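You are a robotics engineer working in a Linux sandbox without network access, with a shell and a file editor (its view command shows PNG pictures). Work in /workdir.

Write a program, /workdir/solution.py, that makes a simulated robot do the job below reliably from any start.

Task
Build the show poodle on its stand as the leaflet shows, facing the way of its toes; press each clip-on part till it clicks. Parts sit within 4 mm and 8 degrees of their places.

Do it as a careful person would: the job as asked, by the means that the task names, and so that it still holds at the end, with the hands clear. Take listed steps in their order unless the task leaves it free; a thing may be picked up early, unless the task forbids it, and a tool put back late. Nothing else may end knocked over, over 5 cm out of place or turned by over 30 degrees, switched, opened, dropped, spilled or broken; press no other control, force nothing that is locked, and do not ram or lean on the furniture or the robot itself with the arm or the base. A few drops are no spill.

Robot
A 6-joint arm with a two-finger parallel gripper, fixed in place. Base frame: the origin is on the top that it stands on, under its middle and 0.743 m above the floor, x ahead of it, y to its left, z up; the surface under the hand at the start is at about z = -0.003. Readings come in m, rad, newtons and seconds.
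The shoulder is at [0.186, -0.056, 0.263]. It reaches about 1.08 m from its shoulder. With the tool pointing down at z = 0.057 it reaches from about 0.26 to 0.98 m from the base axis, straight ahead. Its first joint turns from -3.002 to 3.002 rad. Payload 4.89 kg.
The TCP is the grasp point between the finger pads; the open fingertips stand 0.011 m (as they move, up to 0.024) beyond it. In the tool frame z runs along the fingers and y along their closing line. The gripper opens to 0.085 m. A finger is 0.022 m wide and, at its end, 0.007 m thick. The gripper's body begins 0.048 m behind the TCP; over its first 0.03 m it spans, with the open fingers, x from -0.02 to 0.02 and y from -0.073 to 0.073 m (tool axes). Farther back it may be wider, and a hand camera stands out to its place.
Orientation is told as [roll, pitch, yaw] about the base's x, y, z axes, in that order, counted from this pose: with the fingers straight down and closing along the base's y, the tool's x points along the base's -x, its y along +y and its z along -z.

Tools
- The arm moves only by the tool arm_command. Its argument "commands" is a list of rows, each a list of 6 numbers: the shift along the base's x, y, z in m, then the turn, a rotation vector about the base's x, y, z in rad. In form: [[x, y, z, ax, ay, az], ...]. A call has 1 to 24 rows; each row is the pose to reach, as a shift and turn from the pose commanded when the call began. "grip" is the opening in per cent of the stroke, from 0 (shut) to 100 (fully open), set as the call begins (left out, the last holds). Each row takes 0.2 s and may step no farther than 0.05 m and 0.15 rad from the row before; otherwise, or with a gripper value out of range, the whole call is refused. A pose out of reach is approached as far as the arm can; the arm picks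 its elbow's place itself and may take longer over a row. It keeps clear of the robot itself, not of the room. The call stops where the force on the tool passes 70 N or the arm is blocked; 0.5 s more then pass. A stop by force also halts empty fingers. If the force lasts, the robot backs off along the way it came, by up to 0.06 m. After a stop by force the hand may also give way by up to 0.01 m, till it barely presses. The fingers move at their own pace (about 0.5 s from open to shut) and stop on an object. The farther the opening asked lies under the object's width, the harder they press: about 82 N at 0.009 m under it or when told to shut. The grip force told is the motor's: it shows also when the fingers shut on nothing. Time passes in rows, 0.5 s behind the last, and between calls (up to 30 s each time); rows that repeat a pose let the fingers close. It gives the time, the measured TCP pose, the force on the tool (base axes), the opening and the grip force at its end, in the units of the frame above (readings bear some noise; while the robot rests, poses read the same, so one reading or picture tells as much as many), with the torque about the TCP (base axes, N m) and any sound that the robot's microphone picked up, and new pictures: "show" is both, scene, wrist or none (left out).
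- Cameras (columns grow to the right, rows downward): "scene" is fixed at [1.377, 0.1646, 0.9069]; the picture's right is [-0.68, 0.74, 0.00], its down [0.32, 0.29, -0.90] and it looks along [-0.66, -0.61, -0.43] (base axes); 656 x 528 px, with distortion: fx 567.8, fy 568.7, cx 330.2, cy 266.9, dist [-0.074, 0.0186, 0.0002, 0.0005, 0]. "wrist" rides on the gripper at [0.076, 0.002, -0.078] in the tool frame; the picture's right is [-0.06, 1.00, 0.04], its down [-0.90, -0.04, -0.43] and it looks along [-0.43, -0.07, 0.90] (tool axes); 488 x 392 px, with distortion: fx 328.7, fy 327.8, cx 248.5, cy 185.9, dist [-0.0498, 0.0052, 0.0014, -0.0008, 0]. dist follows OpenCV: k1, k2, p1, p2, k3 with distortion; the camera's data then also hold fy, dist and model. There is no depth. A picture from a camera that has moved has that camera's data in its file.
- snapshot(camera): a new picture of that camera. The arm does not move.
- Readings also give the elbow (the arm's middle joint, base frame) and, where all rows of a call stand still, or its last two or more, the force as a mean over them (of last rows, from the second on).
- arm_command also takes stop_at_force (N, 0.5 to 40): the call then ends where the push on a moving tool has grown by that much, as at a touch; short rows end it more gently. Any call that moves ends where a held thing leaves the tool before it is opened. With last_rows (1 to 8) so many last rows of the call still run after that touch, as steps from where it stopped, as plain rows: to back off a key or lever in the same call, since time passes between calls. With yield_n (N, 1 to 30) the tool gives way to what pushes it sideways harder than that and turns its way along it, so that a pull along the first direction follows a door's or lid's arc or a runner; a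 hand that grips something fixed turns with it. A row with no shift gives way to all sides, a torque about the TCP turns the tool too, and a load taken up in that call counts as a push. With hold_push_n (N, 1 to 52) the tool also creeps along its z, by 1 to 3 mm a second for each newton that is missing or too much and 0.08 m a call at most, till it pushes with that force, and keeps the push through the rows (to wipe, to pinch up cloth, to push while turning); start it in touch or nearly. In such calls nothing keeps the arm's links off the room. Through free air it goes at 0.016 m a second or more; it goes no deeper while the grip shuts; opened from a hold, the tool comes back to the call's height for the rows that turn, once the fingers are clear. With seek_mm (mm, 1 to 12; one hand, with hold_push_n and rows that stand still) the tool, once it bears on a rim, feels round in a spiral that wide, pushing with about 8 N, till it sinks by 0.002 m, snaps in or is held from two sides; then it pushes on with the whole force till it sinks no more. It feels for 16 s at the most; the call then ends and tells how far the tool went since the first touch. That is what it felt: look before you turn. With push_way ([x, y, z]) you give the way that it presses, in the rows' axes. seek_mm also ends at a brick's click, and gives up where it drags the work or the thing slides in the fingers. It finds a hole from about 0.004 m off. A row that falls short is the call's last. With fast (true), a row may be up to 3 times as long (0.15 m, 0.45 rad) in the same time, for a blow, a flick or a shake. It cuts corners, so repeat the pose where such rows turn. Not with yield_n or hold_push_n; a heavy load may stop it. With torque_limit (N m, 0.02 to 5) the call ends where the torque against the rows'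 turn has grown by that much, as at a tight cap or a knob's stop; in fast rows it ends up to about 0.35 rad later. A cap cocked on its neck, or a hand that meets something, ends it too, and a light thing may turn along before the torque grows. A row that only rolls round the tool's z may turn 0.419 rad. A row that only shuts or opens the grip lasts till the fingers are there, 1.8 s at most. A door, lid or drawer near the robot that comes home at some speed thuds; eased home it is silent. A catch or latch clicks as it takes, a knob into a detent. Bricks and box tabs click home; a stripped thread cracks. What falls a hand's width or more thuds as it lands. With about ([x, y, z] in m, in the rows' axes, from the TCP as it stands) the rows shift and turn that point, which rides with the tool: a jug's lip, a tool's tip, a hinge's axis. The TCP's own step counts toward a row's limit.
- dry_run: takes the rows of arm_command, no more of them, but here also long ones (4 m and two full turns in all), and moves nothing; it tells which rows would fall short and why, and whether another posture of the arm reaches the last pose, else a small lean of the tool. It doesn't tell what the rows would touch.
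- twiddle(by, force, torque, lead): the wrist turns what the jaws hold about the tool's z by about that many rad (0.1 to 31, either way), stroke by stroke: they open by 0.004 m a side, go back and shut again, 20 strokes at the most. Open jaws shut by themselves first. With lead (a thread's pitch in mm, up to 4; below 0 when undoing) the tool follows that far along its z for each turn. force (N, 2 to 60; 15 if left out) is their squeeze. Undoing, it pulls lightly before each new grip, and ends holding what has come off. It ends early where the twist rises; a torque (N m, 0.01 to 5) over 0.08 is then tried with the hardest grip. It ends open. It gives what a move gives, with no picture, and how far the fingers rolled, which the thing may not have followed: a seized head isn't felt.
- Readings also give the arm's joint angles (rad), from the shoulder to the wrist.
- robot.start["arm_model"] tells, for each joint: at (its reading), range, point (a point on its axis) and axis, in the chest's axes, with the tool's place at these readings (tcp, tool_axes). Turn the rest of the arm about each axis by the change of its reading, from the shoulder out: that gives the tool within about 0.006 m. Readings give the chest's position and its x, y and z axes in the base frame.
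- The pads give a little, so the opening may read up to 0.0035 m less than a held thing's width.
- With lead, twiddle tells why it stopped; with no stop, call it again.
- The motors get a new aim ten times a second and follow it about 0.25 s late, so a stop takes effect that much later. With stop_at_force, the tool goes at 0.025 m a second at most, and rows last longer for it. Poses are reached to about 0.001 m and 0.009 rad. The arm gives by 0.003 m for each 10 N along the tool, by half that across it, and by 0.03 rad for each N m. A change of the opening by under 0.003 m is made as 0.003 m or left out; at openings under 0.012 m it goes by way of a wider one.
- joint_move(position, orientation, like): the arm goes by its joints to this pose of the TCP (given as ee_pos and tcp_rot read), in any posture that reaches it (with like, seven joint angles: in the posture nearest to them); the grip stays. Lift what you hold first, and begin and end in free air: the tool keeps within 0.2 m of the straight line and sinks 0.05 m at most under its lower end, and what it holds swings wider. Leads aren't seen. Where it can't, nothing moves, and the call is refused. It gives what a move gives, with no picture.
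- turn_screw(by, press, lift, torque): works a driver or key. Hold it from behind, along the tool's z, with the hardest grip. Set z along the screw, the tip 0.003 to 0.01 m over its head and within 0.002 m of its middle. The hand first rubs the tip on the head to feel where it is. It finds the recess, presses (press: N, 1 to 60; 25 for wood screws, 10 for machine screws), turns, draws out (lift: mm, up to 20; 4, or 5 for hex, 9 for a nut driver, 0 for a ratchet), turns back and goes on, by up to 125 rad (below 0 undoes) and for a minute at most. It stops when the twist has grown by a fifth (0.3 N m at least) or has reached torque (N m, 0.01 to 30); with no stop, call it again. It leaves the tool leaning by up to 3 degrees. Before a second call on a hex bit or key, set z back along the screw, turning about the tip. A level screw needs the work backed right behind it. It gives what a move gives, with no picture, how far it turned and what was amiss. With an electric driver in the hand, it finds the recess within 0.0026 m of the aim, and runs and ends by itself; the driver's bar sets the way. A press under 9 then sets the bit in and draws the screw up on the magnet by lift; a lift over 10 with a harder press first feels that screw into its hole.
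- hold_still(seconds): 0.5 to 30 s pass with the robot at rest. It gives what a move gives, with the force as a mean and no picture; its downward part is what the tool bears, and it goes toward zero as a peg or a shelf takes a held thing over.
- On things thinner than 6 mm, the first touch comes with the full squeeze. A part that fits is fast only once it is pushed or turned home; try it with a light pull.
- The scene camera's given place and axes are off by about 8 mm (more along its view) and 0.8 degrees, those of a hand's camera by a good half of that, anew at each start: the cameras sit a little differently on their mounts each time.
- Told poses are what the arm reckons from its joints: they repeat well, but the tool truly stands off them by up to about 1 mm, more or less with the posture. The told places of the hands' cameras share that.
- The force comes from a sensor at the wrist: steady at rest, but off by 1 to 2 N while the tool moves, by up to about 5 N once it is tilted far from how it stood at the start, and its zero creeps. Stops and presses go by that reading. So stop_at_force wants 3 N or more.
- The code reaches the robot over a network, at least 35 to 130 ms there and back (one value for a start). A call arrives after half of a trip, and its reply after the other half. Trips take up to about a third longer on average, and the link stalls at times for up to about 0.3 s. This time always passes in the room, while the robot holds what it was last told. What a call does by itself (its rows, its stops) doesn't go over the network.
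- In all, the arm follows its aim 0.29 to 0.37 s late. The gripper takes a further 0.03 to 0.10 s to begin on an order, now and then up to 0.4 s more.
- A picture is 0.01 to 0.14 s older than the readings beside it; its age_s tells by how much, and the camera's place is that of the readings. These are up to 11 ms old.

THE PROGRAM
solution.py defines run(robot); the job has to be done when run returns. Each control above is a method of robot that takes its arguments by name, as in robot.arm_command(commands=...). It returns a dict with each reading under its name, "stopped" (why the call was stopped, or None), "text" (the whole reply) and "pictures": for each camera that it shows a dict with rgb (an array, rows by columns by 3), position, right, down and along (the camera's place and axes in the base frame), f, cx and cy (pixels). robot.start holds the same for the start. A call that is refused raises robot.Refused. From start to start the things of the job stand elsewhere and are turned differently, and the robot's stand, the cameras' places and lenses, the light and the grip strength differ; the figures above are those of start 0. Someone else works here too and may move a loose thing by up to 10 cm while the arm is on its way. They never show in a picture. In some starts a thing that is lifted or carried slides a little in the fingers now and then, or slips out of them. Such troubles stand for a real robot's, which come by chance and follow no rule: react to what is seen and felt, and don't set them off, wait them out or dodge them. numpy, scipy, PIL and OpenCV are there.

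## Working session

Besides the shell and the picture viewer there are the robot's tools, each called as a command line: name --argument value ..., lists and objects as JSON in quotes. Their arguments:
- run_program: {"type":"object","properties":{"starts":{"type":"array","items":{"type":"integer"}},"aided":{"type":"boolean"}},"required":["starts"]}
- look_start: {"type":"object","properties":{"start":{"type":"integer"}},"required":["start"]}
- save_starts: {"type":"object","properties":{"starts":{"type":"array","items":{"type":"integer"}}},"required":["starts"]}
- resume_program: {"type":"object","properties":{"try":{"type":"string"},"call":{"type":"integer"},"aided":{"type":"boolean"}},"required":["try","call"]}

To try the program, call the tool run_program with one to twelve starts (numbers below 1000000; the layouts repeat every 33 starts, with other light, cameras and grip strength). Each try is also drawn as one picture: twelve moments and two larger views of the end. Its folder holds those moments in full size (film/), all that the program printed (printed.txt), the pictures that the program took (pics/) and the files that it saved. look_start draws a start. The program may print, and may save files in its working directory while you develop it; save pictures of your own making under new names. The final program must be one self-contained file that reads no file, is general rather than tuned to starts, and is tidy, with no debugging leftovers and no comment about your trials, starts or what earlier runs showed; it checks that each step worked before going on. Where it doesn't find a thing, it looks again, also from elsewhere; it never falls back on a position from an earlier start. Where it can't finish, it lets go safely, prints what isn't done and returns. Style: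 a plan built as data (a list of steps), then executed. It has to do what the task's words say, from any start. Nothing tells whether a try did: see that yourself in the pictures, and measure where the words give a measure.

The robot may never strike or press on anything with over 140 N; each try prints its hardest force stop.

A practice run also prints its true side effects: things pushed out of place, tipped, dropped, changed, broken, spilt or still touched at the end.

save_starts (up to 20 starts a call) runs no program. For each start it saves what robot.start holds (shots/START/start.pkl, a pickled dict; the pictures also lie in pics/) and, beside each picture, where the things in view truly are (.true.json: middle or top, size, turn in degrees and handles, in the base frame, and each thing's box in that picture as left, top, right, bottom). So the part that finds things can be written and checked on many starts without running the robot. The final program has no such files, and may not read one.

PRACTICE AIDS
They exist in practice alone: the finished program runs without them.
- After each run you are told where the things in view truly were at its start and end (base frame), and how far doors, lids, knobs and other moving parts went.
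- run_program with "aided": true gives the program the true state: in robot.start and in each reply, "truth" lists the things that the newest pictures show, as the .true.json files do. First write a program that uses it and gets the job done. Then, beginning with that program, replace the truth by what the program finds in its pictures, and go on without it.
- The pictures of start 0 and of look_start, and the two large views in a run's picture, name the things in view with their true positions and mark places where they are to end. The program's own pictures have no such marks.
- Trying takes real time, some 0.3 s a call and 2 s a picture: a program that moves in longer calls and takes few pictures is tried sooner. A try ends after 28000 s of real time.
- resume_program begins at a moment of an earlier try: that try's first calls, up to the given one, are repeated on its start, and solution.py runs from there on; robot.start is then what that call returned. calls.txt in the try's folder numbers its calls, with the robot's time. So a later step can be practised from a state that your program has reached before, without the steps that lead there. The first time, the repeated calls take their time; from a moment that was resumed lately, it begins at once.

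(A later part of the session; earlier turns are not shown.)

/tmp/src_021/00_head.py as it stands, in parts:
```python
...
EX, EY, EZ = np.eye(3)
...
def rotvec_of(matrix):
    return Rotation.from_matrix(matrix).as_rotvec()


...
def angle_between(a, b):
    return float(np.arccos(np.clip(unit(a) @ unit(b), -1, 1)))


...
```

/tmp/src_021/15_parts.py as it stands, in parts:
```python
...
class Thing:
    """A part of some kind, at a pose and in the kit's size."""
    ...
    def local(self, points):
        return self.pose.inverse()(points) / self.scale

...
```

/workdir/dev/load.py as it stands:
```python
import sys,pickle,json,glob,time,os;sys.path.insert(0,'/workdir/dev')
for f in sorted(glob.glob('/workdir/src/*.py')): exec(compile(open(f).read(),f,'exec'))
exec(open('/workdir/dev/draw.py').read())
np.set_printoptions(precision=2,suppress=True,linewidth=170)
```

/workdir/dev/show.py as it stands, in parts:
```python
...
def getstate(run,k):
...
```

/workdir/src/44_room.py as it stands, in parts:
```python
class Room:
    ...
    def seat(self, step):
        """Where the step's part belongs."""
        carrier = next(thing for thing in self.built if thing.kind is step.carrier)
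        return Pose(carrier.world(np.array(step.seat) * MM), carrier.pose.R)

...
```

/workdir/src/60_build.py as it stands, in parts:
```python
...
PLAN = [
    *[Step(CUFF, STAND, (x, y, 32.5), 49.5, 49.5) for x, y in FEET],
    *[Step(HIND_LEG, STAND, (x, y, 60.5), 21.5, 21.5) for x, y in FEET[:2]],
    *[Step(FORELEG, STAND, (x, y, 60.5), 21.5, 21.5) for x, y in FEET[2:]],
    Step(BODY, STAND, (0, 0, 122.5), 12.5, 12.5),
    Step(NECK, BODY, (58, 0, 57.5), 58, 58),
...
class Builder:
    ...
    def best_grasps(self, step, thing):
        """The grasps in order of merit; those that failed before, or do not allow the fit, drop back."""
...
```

run_program --starts '[10,11,12,14,15,16,17,18,19]' --aided true

```text
start 10: the program ran to its end; ended at 110 s after 54 calls; force stops 0; side effects: none; picture: runs/023_start10/film.png
truly, at the start (base frame, m): poodle stand middle [0.442, -0.434, 0.033], turned 179.0 degrees; ankle cuff middle [0.475, -0.892, 0.014], turned -118.0 degrees; ankle cuff middle [0.452, -0.788, 0.014], turned -168.0 degrees; ankle cuff middle [0.436, -0.69, 0.014], turned -39.0 degrees; poodle body middle [0.566, -0.815, 0.059], turned -78.0 degrees; poodle neck middle [0.629, -0.275, 0.013], turned -157.0 degrees; mane ring middle [0.527, -0.139, 0.011], turned 51.0 degrees; model collar middle [0.63, -0.197, -0.003], turned -29.0 degrees; foreleg middle [0.242, -0.762, 0.002], turned -98.0 degrees; foreleg middle [0.377, -0.716, 0.012], turned -28.0 degrees; hind leg middle [0.322, -0.875, 0.006], turned -145.0 degrees; hind leg middle [0.391, -0.868, 0.014], turned -98.0 degrees; poodle head middle [0.462, -0.212, 0.026], turned 64.0 degrees; poodle ear middle [0.388, -0.299, 0.012], turned 5.0 degrees; poodle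 ear middle [0.418, -0.152, 0.012], turned 116.0 degrees; topknot middle [0.619, -0.12, 0.009], turned 126.0 degrees
truly, at the end (base frame, m): poodle stand middle [0.442, -0.434, 0.033], turned 179.0 degrees; ankle cuff middle [0.475, -0.892, 0.014], turned -118.0 degrees; ankle cuff middle [0.452, -0.788, 0.014], turned -168.0 degrees; ankle cuff middle [0.436, -0.69, 0.014], turned -39.0 degrees; poodle body middle [0.566, -0.815, 0.059], turned -78.0 degrees; poodle neck middle [0.629, -0.275, 0.013], turned -157.0 degrees; mane ring middle [0.527, -0.139, 0.011], turned 51.0 degrees; model collar middle [0.63, -0.197, -0.003], turned -29.0 degrees; foreleg middle [0.242, -0.762, 0.002], turned -98.0 degrees; foreleg middle [0.377, -0.716, 0.012], turned -28.0 degrees; hind leg middle [0.322, -0.875, 0.006], turned -145.0 degrees; hind leg middle [0.391, -0.868, 0.014], turned -98.0 degrees; poodle head middle [0.462, -0.212, 0.026], turned 64.0 degrees; poodle ear middle [0.388, -0.299, 0.012], turned 5.0 degrees; poodle ear middle [0.418, -0.152, 0.012], turned 116.0 degrees; topknot middle [0.619, -0.12, 0.009], turned 126.0 degrees
Not done: cut short

start 11: the program ran to its end; ended at 105 s after 53 calls; force stops 0; side effects: none; picture: runs/023_start11/film.png
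truly, at the start (base frame, m): poodle stand middle [0.341, -0.499, 0.035], turned 85.0 degrees; ankle cuff middle [0.38, -0.757, 0.017], turned -149.0 degrees; ankle cuff middle [0.301, -0.204, 0.017], turned -122.0 degrees; ankle cuff middle [0.272, -0.911, 0.009], turned -175.0 degrees; ankle cuff middle [0.347, -0.721, 0.017], turned -79.0 degrees; poodle body middle [0.393, -0.874, 0.057], turned -96.0 degrees; poodle neck middle [0.35, -0.195, 0.024], turned 86.0 degrees; mane ring middle [0.462, -0.145, 0.014], turned -66.0 degrees; model collar middle [0.545, -0.27, 0.001], turned -102.0 degrees; foreleg middle [0.233, -0.684, 0.013], turned 143.0 degrees; foreleg middle [0.147, -0.808, 0.005], turned 5.0 degrees; hind leg middle [0.187, -0.716, 0.009], turned 33.0 degrees; hind leg middle [0.262, -0.613, 0.009], turned 91.0 degrees; poodle head middle [0.376, -0.263, 0.029], turned -12.0 degrees; poodle ear middle [0.297, -0.38, 0.007], turned -99.0 degrees; poodle ear middle [0.285, -0.271, 0.022], turned -152.0 degrees
truly, at the end (base frame, m): poodle stand middle [0.341, -0.499, 0.035], turned 85.0 degrees; ankle cuff middle [0.38, -0.757, 0.017], turned -149.0 degrees; ankle cuff middle [0.301, -0.204, 0.017], turned -122.0 degrees; ankle cuff middle [0.272, -0.911, 0.009], turned -175.0 degrees; ankle cuff middle [0.347, -0.721, 0.017], turned -79.0 degrees; poodle body middle [0.393, -0.874, 0.057], turned -96.0 degrees; poodle neck middle [0.35, -0.195, 0.024], turned 86.0 degrees; mane ring middle [0.462, -0.145, 0.014], turned -66.0 degrees; model collar middle [0.545, -0.27, 0.001], turned -102.0 degrees; foreleg middle [0.233, -0.684, 0.013], turned 143.0 degrees; foreleg middle [0.147, -0.808, 0.005], turned 5.0 degrees; hind leg middle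 [0.187, -0.716, 0.009], turned 33.0 degrees; hind leg middle [0.262, -0.613, 0.009], turned 91.0 degrees; poodle head middle [0.376, -0.263, 0.029], turned -12.0 degrees; poodle ear middle [0.297, -0.38, 0.007], turned -99.0 degrees; poodle ear middle [0.285, -0.271, 0.022], turned -152.0 degrees
Not done: cut short

start 12: the program ran to its end; ended at 114 s after 55 calls; force stops 0; side effects: none; picture: runs/023_start12/film.png
truly, at the start (base frame, m): poodle stand middle [0.315, -0.573, 0.031], turned 107.0 degrees; ankle cuff middle [0.35, -0.747, 0.013], turned 145.0 degrees; ankle cuff middle [0.321, -0.862, 0.013], turned 90.0 degrees; ankle cuff middle [0.315, -0.79, 0.013], turned 93.0 degrees; ankle cuff middle [0.305, -0.734, 0.013], turned 144.0 degrees; poodle body middle [0.464, -0.802, 0.052], turned -130.0 degrees; poodle neck middle [0.406, -0.212, 0.02], turned 153.0 degrees; mane ring middle [0.499, -0.218, 0.011], turned -5.0 degrees; model collar middle [0.487, -0.306, 0.005], turned -149.0 degrees; foreleg middle [0.218, -0.759, 0.011], turned -30.0 degrees; foreleg middle [0.239, -0.844, 0.01], turned 13.0 degrees; hind leg middle [0.172, -0.829, 0.006], turned 54.0 degrees; hind leg middle [0.201, -0.935, 0.01], turned -169.0 degrees; poodle head middle [0.382, -0.319, 0.024], turned -70.0 degrees; poodle ear middle [0.213, -0.288, 0.004], turned -177.0 degrees; poodle ear middle [0.289, -0.234, 0.011], turned 40.0 degrees
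truly, at the end (base frame, m): poodle stand middle [0.315, -0.573, 0.031], turned 107.0 degrees; ankle cuff middle [0.35, -0.747, 0.013], turned 145.0 degrees; ankle cuff middle [0.321, -0.862, 0.013], turned 90.0 degrees; ankle cuff middle [0.315, -0.79, 0.013], turned 93.0 degrees; ankle cuff middle [0.305, -0.734, 0.013], turned 144.0 degrees; poodle body middle [0.464, -0.802, 0.052], turned -130.0 degrees; poodle neck middle [0.406, -0.212, 0.02], turned 153.0 degrees; mane ring middle [0.499, -0.218, 0.011], turned -5.0 degrees; model collar middle [0.487, -0.306, 0.005], turned -149.0 degrees; foreleg middle [0.218, -0.759, 0.011], turned -30.0 degrees; foreleg middle [0.239, -0.844, 0.01], turned 13.0 degrees; hind leg middle [0.172, -0.829, 0.006], turned 54.0 degrees; hind leg middle [0.201, -0.935, 0.01], turned -169.0 degrees; poodle head middle [0.382, -0.319, 0.024], turned -70.0 degrees; poodle ear middle [0.213, -0.288, 0.004], turned -177.0 degrees; poodle ear middle [0.289, -0.234, 0.011], turned 40.0 degrees
Not done: cut short

start 14: the program ran to its end; ended at 113 s after 55 calls; force stops 0; side effects: none; picture: runs/023_start14/film.png
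truly, at the start (base frame, m): poodle stand middle [0.462, -0.512, 0.035], turned -2.0 degrees; ankle cuff middle [0.545, -0.834, 0.016], turned -33.0 degrees; ankle cuff middle [0.472, -0.848, 0.016], turned -179.0 degrees; ankle cuff middle [0.406, -0.849, 0.016], turned -180.0 degrees; ankle cuff middle [0.326, -0.845, 0.016], turned -42.0 degrees; poodle body middle [0.481, -0.701, 0.064], turned 12.0 degrees; poodle neck middle [0.411, -0.256, 0.023], turned 4.0 degrees; mane ring middle [0.619, -0.248, 0.013], turned -59.0 degrees; model collar middle [0.618, -0.315, 0.007], turned -167.0 degrees; foreleg middle [0.292, -0.805, 0.032], turned 129.0 degrees; foreleg middle [0.284, -0.908, 0.003], turned -12.0 degrees; hind leg middle [0.242, -0.913, 0.007], turned 166.0 degrees; hind leg middle [0.27, -0.846, 0.007], turned 160.0 degrees; poodle head middle [0.501, -0.307, 0.028], turned 128.0 degrees; poodle ear middle [0.328, -0.211, 0.005], turned 54.0 degrees; poodle ear middle [0.424, -0.297, 0.021], turned -157.0 degrees
truly, at the end (base frame, m): poodle stand middle [0.462, -0.512, 0.035], turned -2.0 degrees; ankle cuff middle [0.545, -0.834, 0.016], turned -33.0 degrees; ankle cuff middle [0.472, -0.848, 0.016], turned -179.0 degrees; ankle cuff middle [0.406, -0.849, 0.016], turned -180.0 degrees; ankle cuff middle [0.326, -0.845, 0.016], turned -42.0 degrees; poodle body middle [0.481, -0.701, 0.064], turned 12.0 degrees; poodle neck middle [0.411, -0.256, 0.023], turned 4.0 degrees; mane ring middle [0.619, -0.248, 0.013], turned -59.0 degrees; model collar middle [0.618, -0.315, 0.007], turned -167.0 degrees; foreleg middle [0.292, -0.805, 0.032], turned 129.0 degrees; foreleg middle [0.284, -0.908, 0.003], turned -12.0 degrees; hind leg middle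 [0.242, -0.913, 0.007], turned 166.0 degrees; hind leg middle [0.27, -0.846, 0.007], turned 160.0 degrees; poodle head middle [0.501, -0.307, 0.028], turned 128.0 degrees; poodle ear middle [0.328, -0.211, 0.005], turned 54.0 degrees; poodle ear middle [0.424, -0.297, 0.021], turned -157.0 degrees
Not done: cut short

start 15: the program ran to its end; ended at 106 s after 53 calls; force stops 0; side effects: none; picture: runs/023_start15/film.png
truly, at the start (base frame, m): poodle stand middle [0.412, -0.495, 0.036], turned 108.0 degrees; ankle cuff middle [0.455, -0.843, 0.019], turned -130.0 degrees; ankle cuff middle [0.431, -0.775, 0.019], turned 1.0 degrees; ankle cuff middle [0.428, -0.694, 0.019], turned 26.0 degrees; ankle cuff middle [0.46, -0.638, 0.019], turned 125.0 degrees; poodle body middle [0.545, -0.835, 0.057], turned 121.0 degrees; poodle neck middle [0.364, -0.278, 0.026], turned -123.0 degrees; mane ring middle [0.571, -0.177, 0.016], turned 11.0 degrees; model collar middle [0.547, -0.265, 0.011], turned -114.0 degrees; foreleg middle [0.345, -0.765, 0.041], turned 81.0 degrees; foreleg middle [0.245, -0.803, 0.008], turned -106.0 degrees; hind leg middle [0.242, -0.763, 0.011], turned 32.0 degrees; hind leg middle [0.338, -0.85, 0.019], turned -55.0 degrees; poodle head middle [0.446, -0.314, 0.03], turned 44.0 degrees; poodle ear middle [0.322, -0.174, 0.01], turned 80.0 degrees; poodle ear middle [0.444, -0.195, 0.017], turned 35.0 degrees
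truly, at the end (base frame, m): poodle stand middle [0.412, -0.495, 0.036], turned 108.0 degrees; ankle cuff middle [0.455, -0.843, 0.019], turned -130.0 degrees; ankle cuff middle [0.431, -0.775, 0.019], turned 1.0 degrees; ankle cuff middle [0.428, -0.694, 0.019], turned 26.0 degrees; ankle cuff middle [0.46, -0.638, 0.019], turned 125.0 degrees; poodle body middle [0.545, -0.835, 0.057], turned 121.0 degrees; poodle neck middle [0.364, -0.278, 0.026], turned -123.0 degrees; mane ring middle [0.571, -0.177, 0.016], turned 11.0 degrees; model collar middle [0.547, -0.265, 0.011], turned -114.0 degrees; foreleg middle [0.345, -0.765, 0.041], turned 81.0 degrees; foreleg middle [0.245, -0.803, 0.008], turned -106.0 degrees; hind leg middle [0.242, -0.763, 0.011], turned 32.0 degrees; hind leg middle [0.338, -0.85, 0.019], turned -55.0 degrees; poodle head middle [0.446, -0.314, 0.03], turned 44.0 degrees; poodle ear middle [0.322, -0.174, 0.01], turned 80.0 degrees; poodle ear middle [0.444, -0.195, 0.017], turned 35.0 degrees
Not done: cut short

start 16: the program ran to its end; ended at 103 s after 53 calls; force stops 0; side effects: none; picture: runs/023_start16/film.png
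truly, at the start (base frame, m): poodle stand middle [0.637, -0.018, 0.033], turned -144.0 degrees; ankle cuff middle [0.896, -0.25, 0.015], turned 72.0 degrees; ankle cuff middle [0.966, -0.294, 0.007], turned -135.0 degrees; ankle cuff middle [0.791, -0.174, 0.015], turned 47.0 degrees; ankle cuff middle [0.717, -0.158, 0.015], turned -173.0 degrees; poodle body middle [0.867, -0.087, 0.055], turned -104.0 degrees; poodle neck middle [0.395, 0.189, 0.022], turned 54.0 degrees; mane ring middle [0.408, 0.29, 0.012], turned 68.0 degrees; model collar middle [0.481, 0.285, 0.007], turned 75.0 degrees; foreleg middle [0.751, -0.367, 0.003], turned 105.0 degrees; foreleg middle [0.679, -0.223, 0.011], turned 132.0 degrees; hind leg middle [0.842, -0.306, 0.015], turned 12.0 degrees; hind leg middle [0.719, -0.273, 0.016], turned -85.0 degrees; poodle head middle [0.474, 0.205, 0.027], turned -78.0 degrees; poodle ear middle [0.468, 0.004, 0.005], turned 99.0 degrees; poodle ear middle [0.493, 0.077, 0.013], turned 42.0 degrees
truly, at the end (base frame, m): poodle stand middle [0.637, -0.018, 0.033], turned -144.0 degrees; ankle cuff middle [0.896, -0.25, 0.015], turned 72.0 degrees; ankle cuff middle [0.966, -0.294, 0.007], turned -135.0 degrees; ankle cuff middle [0.791, -0.174, 0.015], turned 47.0 degrees; ankle cuff middle [0.717, -0.158, 0.015], turned -173.0 degrees; poodle body middle [0.867, -0.087, 0.055], turned -104.0 degrees; poodle neck middle [0.395, 0.189, 0.022], turned 54.0 degrees; mane ring middle [0.408, 0.29, 0.012], turned 68.0 degrees; model collar middle [0.481, 0.285, 0.007], turned 75.0 degrees; foreleg middle [0.751, -0.367, 0.003], turned 105.0 degrees; foreleg middle [0.679, -0.223, 0.011], turned 132.0 degrees; hind leg middle [0.842, -0.306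, 0.015], turned 12.0 degrees; hind leg middle [0.719, -0.273, 0.016], turned -85.0 degrees; poodle head middle [0.474, 0.205, 0.027], turned -78.0 degrees; poodle ear middle [0.468, 0.004, 0.005], turned 99.0 degrees; poodle ear middle [0.493, 0.077, 0.013], turned 42.0 degrees
Not done: cut short

start 17: the program ran to its end; ended at 108 s after 54 calls; force stops 0; side effects: none; picture: runs/023_start17/film.png
truly, at the start (base frame, m): poodle stand middle [0.347, -0.54, 0.034], turned 23.0 degrees; ankle cuff middle [0.255, -0.885, 0.017], turned 27.0 degrees; ankle cuff middle [0.223, -0.826, 0.017], turned 94.0 degrees; ankle cuff middle [0.302, -0.773, 0.017], turned -5.0 degrees; ankle cuff middle [0.317, -0.73, 0.017], turned -115.0 degrees; poodle body middle [0.373, -0.917, 0.055], turned 94.0 degrees; poodle neck middle [0.315, -0.24, 0.023], turned 25.0 degrees; mane ring middle [0.586, -0.245, 0.006], turned -64.0 degrees; model collar middle [0.349, -0.157, 0.008], turned 0.0 degrees; foreleg middle [0.184, -0.852, 0.039], turned -50.0 degrees; foreleg middle [0.115, -0.744, 0.005], turned -44.0 degrees; hind leg middle [0.174, -0.889, 0.039], turned 118.0 degrees; hind leg middle [0.108, -0.856, 0.009], turned 148.0 degrees; poodle head middle [0.4, -0.255, 0.028], turned -117.0 degrees; poodle ear middle [0.274, -0.384, 0.007], turned 179.0 degrees; poodle ear middle [0.333, -0.194, 0.021], turned 172.0 degrees
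truly, at the end (base frame, m): poodle stand middle [0.347, -0.54, 0.034], turned 23.0 degrees; ankle cuff middle [0.255, -0.885, 0.017], turned 27.0 degrees; ankle cuff middle [0.223, -0.826, 0.017], turned 94.0 degrees; ankle cuff middle [0.302, -0.773, 0.017], turned -5.0 degrees; ankle cuff middle [0.317, -0.73, 0.017], turned -115.0 degrees; poodle body middle [0.373, -0.917, 0.055], turned 94.0 degrees; poodle neck middle [0.315, -0.24, 0.023], turned 25.0 degrees; mane ring middle [0.586, -0.245, 0.006], turned -64.0 degrees; model collar middle [0.349, -0.157, 0.008], turned 0.0 degrees; foreleg middle [0.184, -0.852, 0.039], turned -50.0 degrees; foreleg middle [0.115, -0.744, 0.005], turned -44.0 degrees; hind leg middle [0.174, -0.889, 0.039], turned 118.0 degrees; hind leg middle [0.108, -0.856, 0.009], turned 148.0 degrees; poodle head middle [0.4, -0.255, 0.028], turned -117.0 degrees; poodle ear middle [0.274, -0.384, 0.007], turned 179.0 degrees; poodle ear middle [0.333, -0.194, 0.021], turned 172.0 degrees
Not done: cut short

start 18: the program ran to its end; ended at 106 s after 54 calls; force stops 0; side effects: none; picture: runs/023_start18/film.png
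truly, at the start (base frame, m): poodle stand middle [0.545, -0.323, 0.032], turned -68.0 degrees; ankle cuff middle [0.704, -0.617, 0.014], turned 105.0 degrees; ankle cuff middle [0.681, -0.575, 0.014], turned 93.0 degrees; ankle cuff middle [0.675, -0.525, 0.014], turned -125.0 degrees; ankle cuff middle [0.634, -0.45, 0.014], turned 5.0 degrees; poodle body middle [0.784, -0.472, 0.054], turned -160.0 degrees; poodle neck middle [0.48, -0.118, 0.021], turned -169.0 degrees; mane ring middle [0.667, 0.088, 0.003], turned 127.0 degrees; model collar middle [0.508, 0.047, 0.005], turned -152.0 degrees; foreleg middle [0.618, -0.559, 0.01], turned -164.0 degrees; foreleg middle [0.643, -0.642, 0.01], turned -7.0 degrees; hind leg middle [0.553, -0.6, 0.011], turned -144.0 degrees; hind leg middle [0.601, -0.508, 0.014], turned 60.0 degrees; poodle head middle [0.516, -0.051, 0.025], turned 140.0 degrees; poodle ear middle [0.666, -0.076, 0.012], turned 122.0 degrees; poodle ear middle [0.439, -0.012, 0.012], turned 168.0 degrees
truly, at the end (base frame, m): poodle stand middle [0.545, -0.323, 0.032], turned -68.0 degrees; ankle cuff middle [0.704, -0.617, 0.014], turned 105.0 degrees; ankle cuff middle [0.681, -0.575, 0.014], turned 93.0 degrees; ankle cuff middle [0.675, -0.525, 0.014], turned -125.0 degrees; ankle cuff middle [0.634, -0.45, 0.014], turned 5.0 degrees; poodle body middle [0.784, -0.472, 0.054], turned -160.0 degrees; poodle neck middle [0.48, -0.118, 0.021], turned -169.0 degrees; mane ring middle [0.667, 0.088, 0.003], turned 127.0 degrees; model collar middle [0.508, 0.047, 0.005], turned -152.0 degrees; foreleg middle [0.618, -0.559, 0.01], turned -164.0 degrees; foreleg middle [0.643, -0.642, 0.01], turned -7.0 degrees; hind leg middle [0.553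, -0.6, 0.011], turned -144.0 degrees; hind leg middle [0.601, -0.508, 0.014], turned 60.0 degrees; poodle head middle [0.516, -0.051, 0.025], turned 140.0 degrees; poodle ear middle [0.666, -0.076, 0.012], turned 122.0 degrees; poodle ear middle [0.439, -0.012, 0.012], turned 168.0 degrees
Not done: cut short

start 19: the program ran to its end; ended at 109 s after 54 calls; force stops 0; side effects: none; picture: runs/023_start19/film.png
truly, at the start (base frame, m): poodle stand middle [0.345, -0.526, 0.031], turned 66.0 degrees; ankle cuff middle [0.416, -0.713, 0.014], turned -97.0 degrees; ankle cuff middle [0.335, -0.799, 0.014], turned 94.0 degrees; ankle cuff middle [0.353, -0.87, 0.014], turned -167.0 degrees; ankle cuff middle [0.367, -0.703, 0.014], turned -130.0 degrees; poodle body middle [0.496, -0.864, 0.051], turned 147.0 degrees; poodle neck middle [0.481, -0.18, 0.02], turned -15.0 degrees; mane ring middle [0.584, -0.231, 0.003], turned 176.0 degrees; model collar middle [0.447, -0.121, 0.006], turned -34.0 degrees; foreleg middle [0.199, -0.846, 0.002], turned 146.0 degrees; foreleg middle [0.273, -0.693, 0.011], turned -110.0 degrees; hind leg middle [0.255, -0.868, 0.014], turned -158.0 degrees; hind leg middle [0.209, -0.789, 0.006], turned -150.0 degrees; poodle head middle [0.413, -0.267, 0.025], turned -117.0 degrees; poodle ear middle [0.294, -0.356, 0.005], turned -88.0 degrees; poodle ear middle [0.401, -0.202, 0.011], turned -61.0 degrees
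truly, at the end (base frame, m): poodle stand middle [0.345, -0.526, 0.031], turned 66.0 degrees; ankle cuff middle [0.416, -0.713, 0.014], turned -97.0 degrees; ankle cuff middle [0.335, -0.799, 0.014], turned 94.0 degrees; ankle cuff middle [0.353, -0.87, 0.014], turned -167.0 degrees; ankle cuff middle [0.367, -0.703, 0.014], turned -130.0 degrees; poodle body middle [0.496, -0.864, 0.051], turned 147.0 degrees; poodle neck middle [0.481, -0.18, 0.02], turned -15.0 degrees; mane ring middle [0.584, -0.231, 0.003], turned 176.0 degrees; model collar middle [0.447, -0.121, 0.006], turned -34.0 degrees; foreleg middle [0.199, -0.846, 0.002], turned 146.0 degrees; foreleg middle [0.273, -0.693, 0.011], turned -110.0 degrees; hind leg middle [0.255, -0.868, 0.014], turned -158.0 degrees; hind leg middle [0.209, -0.789, 0.006], turned -150.0 degrees; poodle head middle [0.413, -0.267, 0.025], turned -117.0 degrees; poodle ear middle [0.294, -0.356, 0.005], turned -88.0 degrees; poodle ear middle [0.401, -0.202, 0.011], turned -61.0 degrees
Not done: cut short
```

run_program --starts '[20,21,22,23,24,26,27,30,31]' --aided true

```text
start 20: the program ran to its end; ended at 107 s after 54 calls; force stops 0; side effects: none; picture: runs/024_start20/film.png
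truly, at the start (base frame, m): poodle stand middle [0.253, -0.53, 0.039], turned 80.0 degrees; ankle cuff middle [0.199, -0.824, 0.02], turned 73.0 degrees; ankle cuff middle [0.247, -0.954, 0.012], turned 33.0 degrees; ankle cuff middle [0.291, -0.375, 0.02], turned -68.0 degrees; ankle cuff middle [0.292, -0.691, 0.02], turned -14.0 degrees; poodle body middle [0.367, -0.814, 0.065], turned 107.0 degrees; poodle neck middle [0.305, -0.268, 0.028], turned 66.0 degrees; mane ring middle [0.292, -0.21, 0.017], turned -62.0 degrees; model collar middle [0.271, -0.309, 0.012], turned 157.0 degrees; foreleg middle [0.156, -0.676, 0.016], turned 169.0 degrees; foreleg middle [-0.021, -0.822, 0.008], turned -105.0 degrees; hind leg middle [0.123, -0.869, 0.02], turned 144.0 degrees; hind leg middle [0.181, -0.753, 0.02], turned -136.0 degrees; poodle head middle [0.388, -0.276, 0.032], turned -52.0 degrees; poodle ear middle [0.06, -0.269, 0.01], turned 139.0 degrees; poodle ear middle [0.408, -0.198, 0.018], turned -117.0 degrees
truly, at the end (base frame, m): poodle stand middle [0.253, -0.53, 0.039], turned 80.0 degrees; ankle cuff middle [0.199, -0.824, 0.02], turned 73.0 degrees; ankle cuff middle [0.247, -0.954, 0.012], turned 33.0 degrees; ankle cuff middle [0.291, -0.375, 0.02], turned -68.0 degrees; ankle cuff middle [0.292, -0.691, 0.02], turned -14.0 degrees; poodle body middle [0.367, -0.814, 0.065], turned 107.0 degrees; poodle neck middle [0.305, -0.268, 0.028], turned 66.0 degrees; mane ring middle [0.292, -0.21, 0.017], turned -62.0 degrees; model collar middle [0.271, -0.309, 0.012], turned 157.0 degrees; foreleg middle [0.156, -0.676, 0.016], turned 169.0 degrees; foreleg middle [-0.021, -0.822, 0.008], turned -105.0 degrees; hind leg middle [0.123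, -0.869, 0.02], turned 144.0 degrees; hind leg middle [0.181, -0.753, 0.02], turned -136.0 degrees; poodle head middle [0.388, -0.276, 0.032], turned -52.0 degrees; poodle ear middle [0.06, -0.269, 0.01], turned 139.0 degrees; poodle ear middle [0.408, -0.198, 0.018], turned -117.0 degrees
Not done: cut short

start 21: the program ran to its end; ended at 110 s after 53 calls; force stops 0; side effects: none; picture: runs/024_start21/film.png
truly, at the start (base frame, m): poodle stand middle [0.335, -0.521, 0.029], turned 92.0 degrees; ankle cuff middle [0.303, -0.921, 0.012], turned -92.0 degrees; ankle cuff middle [0.306, -0.824, 0.012], turned -38.0 degrees; ankle cuff middle [0.348, -0.258, 0.012], turned 66.0 degrees; ankle cuff middle [0.336, -0.776, 0.012], turned -53.0 degrees; poodle body middle [0.47, -0.863, 0.049], turned 160.0 degrees; poodle neck middle [0.447, -0.185, 0.019], turned 28.0 degrees; mane ring middle [0.533, -0.237, 0.009], turned -128.0 degrees; model collar middle [0.541, -0.293, 0.004], turned 152.0 degrees; foreleg middle [0.153, -0.852, 0.001], turned -157.0 degrees; foreleg middle [0.316, -0.653, 0.001], turned -5.0 degrees; hind leg middle [0.26, -0.881, 0.033], turned 75.0 degrees; hind leg middle [0.252, -0.807, 0.015], turned -124.0 degrees; poodle head middle [0.425, -0.337, 0.023], turned 105.0 degrees; poodle ear middle [0.307, -0.202, 0.003], turned 179.0 degrees; poodle ear middle [0.476, -0.248, 0.01], turned -120.0 degrees
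truly, at the end (base frame, m): poodle stand middle [0.335, -0.521, 0.029], turned 92.0 degrees; ankle cuff middle [0.303, -0.921, 0.012], turned -92.0 degrees; ankle cuff middle [0.306, -0.824, 0.012], turned -38.0 degrees; ankle cuff middle [0.348, -0.258, 0.012], turned 66.0 degrees; ankle cuff middle [0.336, -0.776, 0.012], turned -53.0 degrees; poodle body middle [0.47, -0.863, 0.049], turned 160.0 degrees; poodle neck middle [0.447, -0.185, 0.019], turned 28.0 degrees; mane ring middle [0.533, -0.237, 0.009], turned -128.0 degrees; model collar middle [0.541, -0.293, 0.004], turned 152.0 degrees; foreleg middle [0.153, -0.852, 0.001], turned -157.0 degrees; foreleg middle [0.316, -0.653, 0.001], turned -5.0 degrees; hind leg middle [0.26, -0.881, 0.033], turned 75.0 degrees; hind leg middle [0.252, -0.807, 0.015], turned -124.0 degrees; poodle head middle [0.425, -0.337, 0.023], turned 105.0 degrees; poodle ear middle [0.307, -0.202, 0.003], turned 179.0 degrees; poodle ear middle [0.476, -0.248, 0.01], turned -120.0 degrees
Not done: cut short

start 22: the program ran to its end; ended at 108 s after 54 calls; force stops 0; side effects: none; picture: runs/024_start22/film.png
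truly, at the start (base frame, m): poodle stand middle [0.439, -0.431, 0.028], turned 110.0 degrees; ankle cuff middle [0.464, -0.85, 0.003], turned 15.0 degrees; ankle cuff middle [0.587, -0.562, 0.013], turned 32.0 degrees; ankle cuff middle [0.483, -0.671, 0.011], turned -15.0 degrees; ankle cuff middle [0.503, -0.604, 0.011], turned 40.0 degrees; poodle body middle [0.623, -0.666, 0.048], turned -176.0 degrees; poodle neck middle [0.556, -0.17, 0.017], turned -12.0 degrees; mane ring middle [0.488, -0.06, 0.008], turned -158.0 degrees; model collar middle [0.501, -0.145, 0.003], turned -64.0 degrees; foreleg middle [0.319, -0.82, -0.001], turned -60.0 degrees; foreleg middle [0.406, -0.622, 0.007], turned 61.0 degrees; hind leg middle [0.455, -0.787, 0.032], turned 116.0 degrees; hind leg middle [0.318, -0.765, 0.003], turned -80.0 degrees; poodle head middle [0.441, -0.182, 0.021], turned 148.0 degrees; poodle ear middle [0.368, -0.305, 0.001], turned -8.0 degrees; poodle ear middle [0.332, -0.231, 0.009], turned 60.0 degrees
truly, at the end (base frame, m): poodle stand middle [0.439, -0.431, 0.028], turned 110.0 degrees; ankle cuff middle [0.464, -0.85, 0.003], turned 15.0 degrees; ankle cuff middle [0.587, -0.562, 0.013], turned 32.0 degrees; ankle cuff middle [0.483, -0.671, 0.011], turned -15.0 degrees; ankle cuff middle [0.503, -0.604, 0.011], turned 40.0 degrees; poodle body middle [0.623, -0.666, 0.048], turned -176.0 degrees; poodle neck middle [0.556, -0.17, 0.017], turned -12.0 degrees; mane ring middle [0.488, -0.06, 0.008], turned -158.0 degrees; model collar middle [0.501, -0.145, 0.003], turned -64.0 degrees; foreleg middle [0.319, -0.82, -0.001], turned -60.0 degrees; foreleg middle [0.406, -0.622, 0.007], turned 61.0 degrees; hind leg middle [0.455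, -0.787, 0.032], turned 116.0 degrees; hind leg middle [0.318, -0.765, 0.003], turned -80.0 degrees; poodle head middle [0.441, -0.182, 0.021], turned 148.0 degrees; poodle ear middle [0.368, -0.305, 0.001], turned -8.0 degrees; poodle ear middle [0.332, -0.231, 0.009], turned 60.0 degrees
Not done: cut short

start 23: the program ran to its end; ended at 104 s after 53 calls; force stops 0; side effects: none; picture: runs/024_start23/film.png
truly, at the start (base frame, m): poodle stand middle [0.409, -0.459, 0.04], turned 88.0 degrees; ankle cuff middle [0.514, -0.86, 0.014], turned 171.0 degrees; ankle cuff middle [0.334, -0.268, 0.022], turned 46.0 degrees; ankle cuff middle [0.448, -0.685, 0.022], turned 40.0 degrees; ankle cuff middle [0.48, -0.717, 0.022], turned 171.0 degrees; poodle body middle [0.554, -0.716, 0.065], turned -73.0 degrees; poodle neck middle [0.426, -0.051, 0.029], turned 44.0 degrees; mane ring middle [0.543, -0.068, 0.014], turned -116.0 degrees; model collar middle [0.334, -0.125, 0.013], turned -105.0 degrees; foreleg middle [0.235, -0.742, 0.01], turned -89.0 degrees; foreleg middle [0.401, -0.788, 0.018], turned -32.0 degrees; hind leg middle [0.372, -0.642, 0.022], turned -90.0 degrees; hind leg middle [0.342, -0.813, 0.014], turned -14.0 degrees; poodle head middle [0.414, -0.176, 0.033], turned -161.0 degrees; poodle ear middle [0.226, -0.191, 0.012], turned -14.0 degrees; poodle ear middle [0.308, -0.221, 0.019], turned 145.0 degrees
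truly, at the end (base frame, m): poodle stand middle [0.409, -0.459, 0.04], turned 88.0 degrees; ankle cuff middle [0.514, -0.86, 0.014], turned 171.0 degrees; ankle cuff middle [0.334, -0.268, 0.022], turned 46.0 degrees; ankle cuff middle [0.448, -0.685, 0.022], turned 40.0 degrees; ankle cuff middle [0.48, -0.717, 0.022], turned 171.0 degrees; poodle body middle [0.554, -0.716, 0.065], turned -73.0 degrees; poodle neck middle [0.426, -0.051, 0.029], turned 44.0 degrees; mane ring middle [0.543, -0.068, 0.014], turned -116.0 degrees; model collar middle [0.334, -0.125, 0.013], turned -105.0 degrees; foreleg middle [0.235, -0.742, 0.01], turned -89.0 degrees; foreleg middle [0.401, -0.788, 0.018], turned -32.0 degrees; hind leg middle [0.372, -0.642, 0.022], turned -90.0 degrees; hind leg middle [0.342, -0.813, 0.014], turned -14.0 degrees; poodle head middle [0.414, -0.176, 0.033], turned -161.0 degrees; poodle ear middle [0.226, -0.191, 0.012], turned -14.0 degrees; poodle ear middle [0.308, -0.221, 0.019], turned 145.0 degrees
Not done: cut short

start 24: the program ran to its end; ended at 105 s after 54 calls; force stops 0; side effects: none; picture: runs/024_start24/film.png
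truly, at the start (base frame, m): poodle stand middle [0.621, -0.134, 0.028], turned 4.0 degrees; ankle cuff middle [0.811, -0.417, 0.011], turned 50.0 degrees; ankle cuff middle [0.855, -0.354, 0.011], turned -56.0 degrees; ankle cuff middle [0.782, -0.329, 0.011], turned 74.0 degrees; ankle cuff middle [0.753, -0.276, 0.011], turned 173.0 degrees; poodle body middle [0.891, -0.273, 0.052], turned 116.0 degrees; poodle neck middle [0.475, -0.015, 0.018], turned -63.0 degrees; mane ring middle [0.541, 0.229, 0.009], turned 91.0 degrees; model collar middle [0.584, 0.127, 0.004], turned 107.0 degrees; foreleg middle [0.728, -0.484, 0.0], turned 17.0 degrees; foreleg middle [0.666, -0.27, 0.0], turned -15.0 degrees; hind leg middle [0.758, -0.395, 0.011], turned 24.0 degrees; hind leg middle [0.654, -0.436, 0.004], turned -101.0 degrees; poodle head middle [0.479, 0.081, 0.022], turned 142.0 degrees; poodle ear middle [0.361, -0.005, 0.002], turned 172.0 degrees; poodle ear middle [0.434, 0.029, 0.016], turned -19.0 degrees
truly, at the end (base frame, m): poodle stand middle [0.621, -0.134, 0.028], turned 4.0 degrees; ankle cuff middle [0.811, -0.417, 0.011], turned 50.0 degrees; ankle cuff middle [0.855, -0.354, 0.011], turned -56.0 degrees; ankle cuff middle [0.782, -0.329, 0.011], turned 74.0 degrees; ankle cuff middle [0.753, -0.276, 0.011], turned 173.0 degrees; poodle body middle [0.891, -0.273, 0.052], turned 116.0 degrees; poodle neck middle [0.475, -0.015, 0.018], turned -63.0 degrees; mane ring middle [0.541, 0.229, 0.009], turned 91.0 degrees; model collar middle [0.584, 0.127, 0.004], turned 107.0 degrees; foreleg middle [0.728, -0.484, 0.0], turned 17.0 degrees; foreleg middle [0.666, -0.27, 0.0], turned -15.0 degrees; hind leg middle [0.758, -0.395, 0.011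], turned 24.0 degrees; hind leg middle [0.654, -0.436, 0.004], turned -101.0 degrees; poodle head middle [0.479, 0.081, 0.022], turned 142.0 degrees; poodle ear middle [0.361, -0.005, 0.002], turned 172.0 degrees; poodle ear middle [0.434, 0.029, 0.016], turned -19.0 degrees
Not done: cut short

start 26: the program ran to its end; ended at 108 s after 54 calls; force stops 0; side effects: none; picture: runs/024_start26/film.png
truly, at the start (base frame, m): poodle stand middle [0.566, -0.378, 0.032], turned -13.0 degrees; ankle cuff middle [0.66, -0.695, 0.013], turned 94.0 degrees; ankle cuff middle [0.534, -0.191, 0.013], turned -9.0 degrees; ankle cuff middle [0.565, -0.59, 0.013], turned -141.0 degrees; ankle cuff middle [0.643, -0.578, 0.013], turned -133.0 degrees; poodle body middle [0.722, -0.617, 0.057], turned 93.0 degrees; poodle neck middle [0.443, -0.101, 0.02], turned -119.0 degrees; mane ring middle [0.435, -0.006, 0.01], turned -119.0 degrees; model collar middle [0.496, 0.023, 0.004], turned -59.0 degrees; foreleg middle [0.316, -0.672, 0.0], turned 170.0 degrees; foreleg middle [0.471, -0.675, 0.006], turned -144.0 degrees; hind leg middle [0.408, -0.629, 0.004], turned -130.0 degrees; hind leg middle [0.54, -0.755, 0.014], turned 175.0 degrees; poodle head middle [0.569, -0.062, 0.025], turned -12.0 degrees; poodle ear middle [0.292, -0.133, 0.002], turned -175.0 degrees; poodle ear middle [0.617, -0.142, 0.01], turned 170.0 degrees
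truly, at the end (base frame, m): poodle stand middle [0.566, -0.378, 0.032], turned -13.0 degrees; ankle cuff middle [0.66, -0.695, 0.013], turned 94.0 degrees; ankle cuff middle [0.534, -0.191, 0.013], turned -9.0 degrees; ankle cuff middle [0.565, -0.59, 0.013], turned -141.0 degrees; ankle cuff middle [0.643, -0.578, 0.013], turned -133.0 degrees; poodle body middle [0.722, -0.617, 0.057], turned 93.0 degrees; poodle neck middle [0.443, -0.101, 0.02], turned -119.0 degrees; mane ring middle [0.435, -0.006, 0.01], turned -119.0 degrees; model collar middle [0.496, 0.023, 0.004], turned -59.0 degrees; foreleg middle [0.316, -0.672, 0.0], turned 170.0 degrees; foreleg middle [0.471, -0.675, 0.006], turned -144.0 degrees; hind leg middle [0.408, -0.629, 0.004], turned -130.0 degrees; hind leg middle [0.54, -0.755, 0.014], turned 175.0 degrees; poodle head middle [0.569, -0.062, 0.025], turned -12.0 degrees; poodle ear middle [0.292, -0.133, 0.002], turned -175.0 degrees; poodle ear middle [0.617, -0.142, 0.01], turned 170.0 degrees
Not done: cut short

start 27: the program ran to its end; ended at 104 s after 53 calls; force stops 0; side effects: none; picture: runs/024_start27/film.png
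truly, at the start (base frame, m): poodle stand middle [0.637, 0.013, 0.033], turned -63.0 degrees; ankle cuff middle [0.917, -0.065, 0.014], turned 57.0 degrees; ankle cuff middle [0.745, -0.131, 0.014], turned 178.0 degrees; ankle cuff middle [0.84, -0.27, 0.014], turned -85.0 degrees; ankle cuff middle [0.887, -0.021, 0.014], turned -145.0 degrees; poodle body middle [1.004, -0.199, 0.055], turned -2.0 degrees; poodle neck middle [0.41, 0.171, 0.021], turned 42.0 degrees; mane ring middle [0.406, 0.285, 0.011], turned -134.0 degrees; model collar middle [0.556, 0.287, 0.005], turned 176.0 degrees; foreleg middle [0.762, -0.249, 0.009], turned -170.0 degrees; foreleg middle [0.782, -0.203, 0.009], turned -138.0 degrees; hind leg middle [0.797, -0.323, 0.013], turned 58.0 degrees; hind leg middle [0.676, -0.3, 0.005], turned 80.0 degrees; poodle head middle [0.503, 0.228, 0.026], turned 122.0 degrees; poodle ear middle [0.336, 0.141, 0.003], turned -50.0 degrees; poodle ear middle [0.448, 0.123, 0.019], turned -155.0 degrees
truly, at the end (base frame, m): poodle stand middle [0.637, 0.013, 0.033], turned -63.0 degrees; ankle cuff middle [0.917, -0.065, 0.014], turned 57.0 degrees; ankle cuff middle [0.745, -0.131, 0.014], turned 178.0 degrees; ankle cuff middle [0.84, -0.27, 0.014], turned -85.0 degrees; ankle cuff middle [0.887, -0.021, 0.014], turned -145.0 degrees; poodle body middle [1.004, -0.199, 0.055], turned -2.0 degrees; poodle neck middle [0.41, 0.171, 0.021], turned 42.0 degrees; mane ring middle [0.406, 0.285, 0.011], turned -134.0 degrees; model collar middle [0.556, 0.287, 0.005], turned 176.0 degrees; foreleg middle [0.762, -0.249, 0.009], turned -170.0 degrees; foreleg middle [0.782, -0.203, 0.009], turned -138.0 degrees; hind leg middle [0.797, -0.323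, 0.013], turned 58.0 degrees; hind leg middle [0.676, -0.3, 0.005], turned 80.0 degrees; poodle head middle [0.503, 0.228, 0.026], turned 122.0 degrees; poodle ear middle [0.336, 0.141, 0.003], turned -50.0 degrees; poodle ear middle [0.448, 0.123, 0.019], turned -155.0 degrees
Not done: cut short

start 30: the program ran to its end; ended at 127 s after 68 calls; force stops 0; side effects: none; picture: runs/024_start30/film.png
truly, at the start (base frame, m): poodle stand middle [0.633, -0.057, 0.032], turned -123.0 degrees; ankle cuff middle [0.959, -0.393, 0.008], turned 130.0 degrees; ankle cuff middle [0.895, -0.368, 0.015], turned -113.0 degrees; ankle cuff middle [0.869, -0.467, 0.008], turned 77.0 degrees; ankle cuff middle [0.738, -0.304, 0.015], turned -43.0 degrees; poodle body middle [0.879, -0.253, 0.056], turned -51.0 degrees; poodle neck middle [0.434, 0.169, 0.022], turned 66.0 degrees; mane ring middle [0.501, 0.206, 0.012], turned -134.0 degrees; model collar middle [0.6, 0.187, 0.0], turned 21.0 degrees; foreleg middle [0.771, -0.373, 0.012], turned -34.0 degrees; foreleg middle [0.639, -0.432, 0.004], turned 15.0 degrees; hind leg middle [0.823, -0.44, 0.037], turned 56.0 degrees; hind leg middle [0.689, -0.451, 0.008], turned 44.0 degrees; poodle head middle [0.479, 0.052, 0.026], turned 18.0 degrees; poodle ear middle [0.336, -0.023, 0.006], turned 158.0 degrees; poodle ear middle [0.408, 0.112, 0.013], turned -3.0 degrees
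truly, at the end (base frame, m): poodle stand middle [0.633, -0.057, 0.032], turned -123.0 degrees; ankle cuff middle [0.959, -0.393, 0.008], turned 130.0 degrees; ankle cuff middle [0.895, -0.368, 0.015], turned -113.0 degrees; ankle cuff middle [0.869, -0.467, 0.008], turned 77.0 degrees; ankle cuff middle [0.738, -0.304, 0.015], turned -43.0 degrees; poodle body middle [0.879, -0.253, 0.056], turned -51.0 degrees; poodle neck middle [0.434, 0.169, 0.022], turned 66.0 degrees; mane ring middle [0.501, 0.206, 0.012], turned -134.0 degrees; model collar middle [0.6, 0.187, 0.0], turned 21.0 degrees; foreleg middle [0.771, -0.373, 0.012], turned -34.0 degrees; foreleg middle [0.639, -0.432, 0.004], turned 15.0 degrees; hind leg middle [0.823, -0.44, 0.037], turned 56.0 degrees; hind leg middle [0.689, -0.451, 0.008], turned 44.0 degrees; poodle head middle [0.479, 0.052, 0.026], turned 18.0 degrees; poodle ear middle [0.336, -0.023, 0.006], turned 158.0 degrees; poodle ear middle [0.408, 0.112, 0.013], turned -3.0 degrees
Not done: cut short

start 31: the program ran to its end; ended at 106 s after 54 calls; force stops 0; side effects: none; picture: runs/024_start31/film.png
truly, at the start (base frame, m): poodle stand middle [0.535, -0.272, 0.032], turned -99.0 degrees; ankle cuff middle [0.718, -0.667, 0.008], turned 120.0 degrees; ankle cuff middle [0.64, -0.684, 0.008], turned 148.0 degrees; ankle cuff middle [0.642, -0.578, 0.015], turned 64.0 degrees; ankle cuff middle [0.649, -0.46, 0.015], turned -64.0 degrees; poodle body middle [0.74, -0.466, 0.053], turned -140.0 degrees; poodle neck middle [0.381, -0.056, 0.022], turned 179.0 degrees; mane ring middle [0.586, 0.063, 0.012], turned 179.0 degrees; model collar middle [0.514, 0.01, 0.007], turned 19.0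 degrees; foreleg middle [0.531, -0.678, 0.004], turned 13.0 degrees; foreleg middle [0.567, -0.579, 0.011], turned -13.0 degrees; hind leg middle [0.509, -0.549, 0.012], turned -149.0 degrees; hind leg middle [0.476, -0.638, 0.007], turned -79.0 degrees; poodle head middle [0.55, -0.069, 0.026], turned -155.0 degrees; poodle ear middle [0.339, -0.002, 0.006], turned 9.0 degrees; poodle ear middle [0.448, 0.027, 0.02], turned -35.0 degrees
truly, at the end (base frame, m): poodle stand middle [0.535, -0.272, 0.032], turned -99.0 degrees; ankle cuff middle [0.718, -0.667, 0.008], turned 120.0 degrees; ankle cuff middle [0.64, -0.684, 0.008], turned 148.0 degrees; ankle cuff middle [0.642, -0.578, 0.015], turned 64.0 degrees; ankle cuff middle [0.649, -0.46, 0.015], turned -64.0 degrees; poodle body middle [0.74, -0.466, 0.053], turned -140.0 degrees; poodle neck middle [0.381, -0.056, 0.022], turned 179.0 degrees; mane ring middle [0.586, 0.063, 0.012], turned 179.0 degrees; model collar middle [0.514, 0.01, 0.007], turned 19.0 degrees; foreleg middle [0.531, -0.678, 0.004], turned 13.0 degrees; foreleg middle [0.567, -0.579, 0.011], turned -13.0 degrees; hind leg middle [0.509, -0.549, 0.012], turned -149.0 degrees; hind leg middle [0.476, -0.638, 0.007], turned -79.0 degrees; poodle head middle [0.55, -0.069, 0.026], turned -155.0 degrees; poodle ear middle [0.339, -0.002, 0.006], turned 9.0 degrees; poodle ear middle [0.448, 0.027, 0.02], turned -35.0 degrees
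Not done: cut short
```

```bash
cd /workdir && for d in runs/023* runs/024*; do cp $d/stateend.pkl $d/state0.pkl; python3 - $d <<'E'
import sys,re
L=open(sys.argv[1]+'/trace.txt').read().split('\n')
s=[l for l in L if l.startswith('SURVEY')]; print(sys.argv[1][5:],s[0][7:20],s[0][-18:],end=' ')
for l in L:
    m=re.match(r'   s (.*?) \[(.*?)\] tilt (\d+) err \[(.*?)\] truetilt (\d+)',l)
    if m:
        e=max(abs(float(x)) for x in m[4].split()); 
        if e>4 or (abs(int(m[3])-int(m[5]))>12 and m[1] not in('ankle cuff','neck','collar')): print('|',m[1],m[2],'tilt',m[3],m[5],'err',e,end=' ')
print()
E
done
cat > dev/allgrasp.py <<'E'
__name__='x'; exec(open('/workdir/dev/show.py').read())
cv2.setNumThreads(1)
RUNS={}
for d in sorted(glob.glob('/workdir/runs/0[12]*/state0.pkl')): r=d.split('/')[-2]; RUNS[int(r.split('start')[1])]=r
def fmt(g): return 'm%.0f w%.0f o%.0f s%d yaw%.1f tilt%.0f'%(g.merit,g.width*1e3,g.opening*1e3,g.stages,rotvec_of(g.swivel.R)[2],np.degrees(angle_between(g.tool.R[:,2],-EZ)))
def advance(b,step,t):
    if t: b.room.loose.remove(t)
    b.room.built.append(Thing(step.kind,b.room.seat(step),b.room.scale))
def nextpart(b,step): return min([t for t in b.room.loose if t.kind is step.kind],key=b.awkwardness,default=None)
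def upto(s,k):
    b=getstate(RUNS[s],0)
    for step in PLAN[:k]: advance(b,step,nextpart(b,step))
    return b,nextpart(b,PLAN[k])
if sys.argv[0].endswith('allgrasp.py'):
  for s in sorted(RUNS)[int(sys.argv[1])::2]:
    b=getstate(RUNS[s],0)
    for k,step in enumerate(PLAN):
        t=nextpart(b,step)
        if t is None: print(s,k,'MISSING',flush=True)
        else:
            g=next(b.best_grasps(step,t),None)
            if g is None or g.merit<-15 or not np.allclose(g.swivel.R,np.eye(3)): print(s,k,t.kind.name,(t.centre*1e3).round(),'leaf',(b.room.leaflet.local(t.centre)[:2]*1e3).round(),'tilt %.0f'%np.degrees(angle_between(t.axis,EZ)),fmt(g) if g else None,flush=True)
        advance(b,step,t)
E
export OMP_NUM_THREADS=1 OPENBLAS_NUM_THREADS=1; (python3 dev/allgrasp.py 0 > /tmp/g0.txt 2>&1 & python3 dev/allgrasp.py 1 > /tmp/g1.txt 2>&1; wait); cat /tmp/g0.txt /tmp/g1.txt | sort -n
```

```text
023_start10 scale 1.0363  ] 18 parts 17 pegs | ankle cuff  518.8 -887.3   14.7 tilt 2 0 err 43.8 
023_start11 scale 0.9955  ] 18 parts 20 pegs 
023_start12 scale 0.9532  ] 18 parts 21 pegs 
023_start14 scale 1.0571  ] 18 parts 24 pegs 
023_start15 scale 0.9329  ] 18 parts 20 pegs 
023_start16 scale 0.9993  ] 18 parts 21 pegs 
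023_start17 scale 0.9613  ] 18 parts 21 pegs 
023_start18 scale 1.0035  ] 18 parts 17 pegs 
023_start19 scale 0.9388  ] 18 parts 20 pegs 
024_start20 scale 1.0281  ] 18 parts 18 pegs 
024_start21 scale 0.9247  ] 18 parts 18 pegs 
024_start22 scale 0.9370  ] 18 parts 23 pegs 
024_start23 scale 1.0027  ] 17 parts 22 pegs 
024_start24 scale 0.9318  ] 18 parts 22 pegs 
024_start26 scale 1.0277  ] 18 parts 25 pegs 
024_start27 scale 1.0431  ] 18 parts 19 pegs 
024_start30 scale 0.9359  ] 17 parts 20 pegs 
024_start31 scale 0.9387  ] 18 parts 24 pegs 
Still running in the background as job /tmp/bash_jobs.1000/37a83ed395d5 (pid 7491).
```

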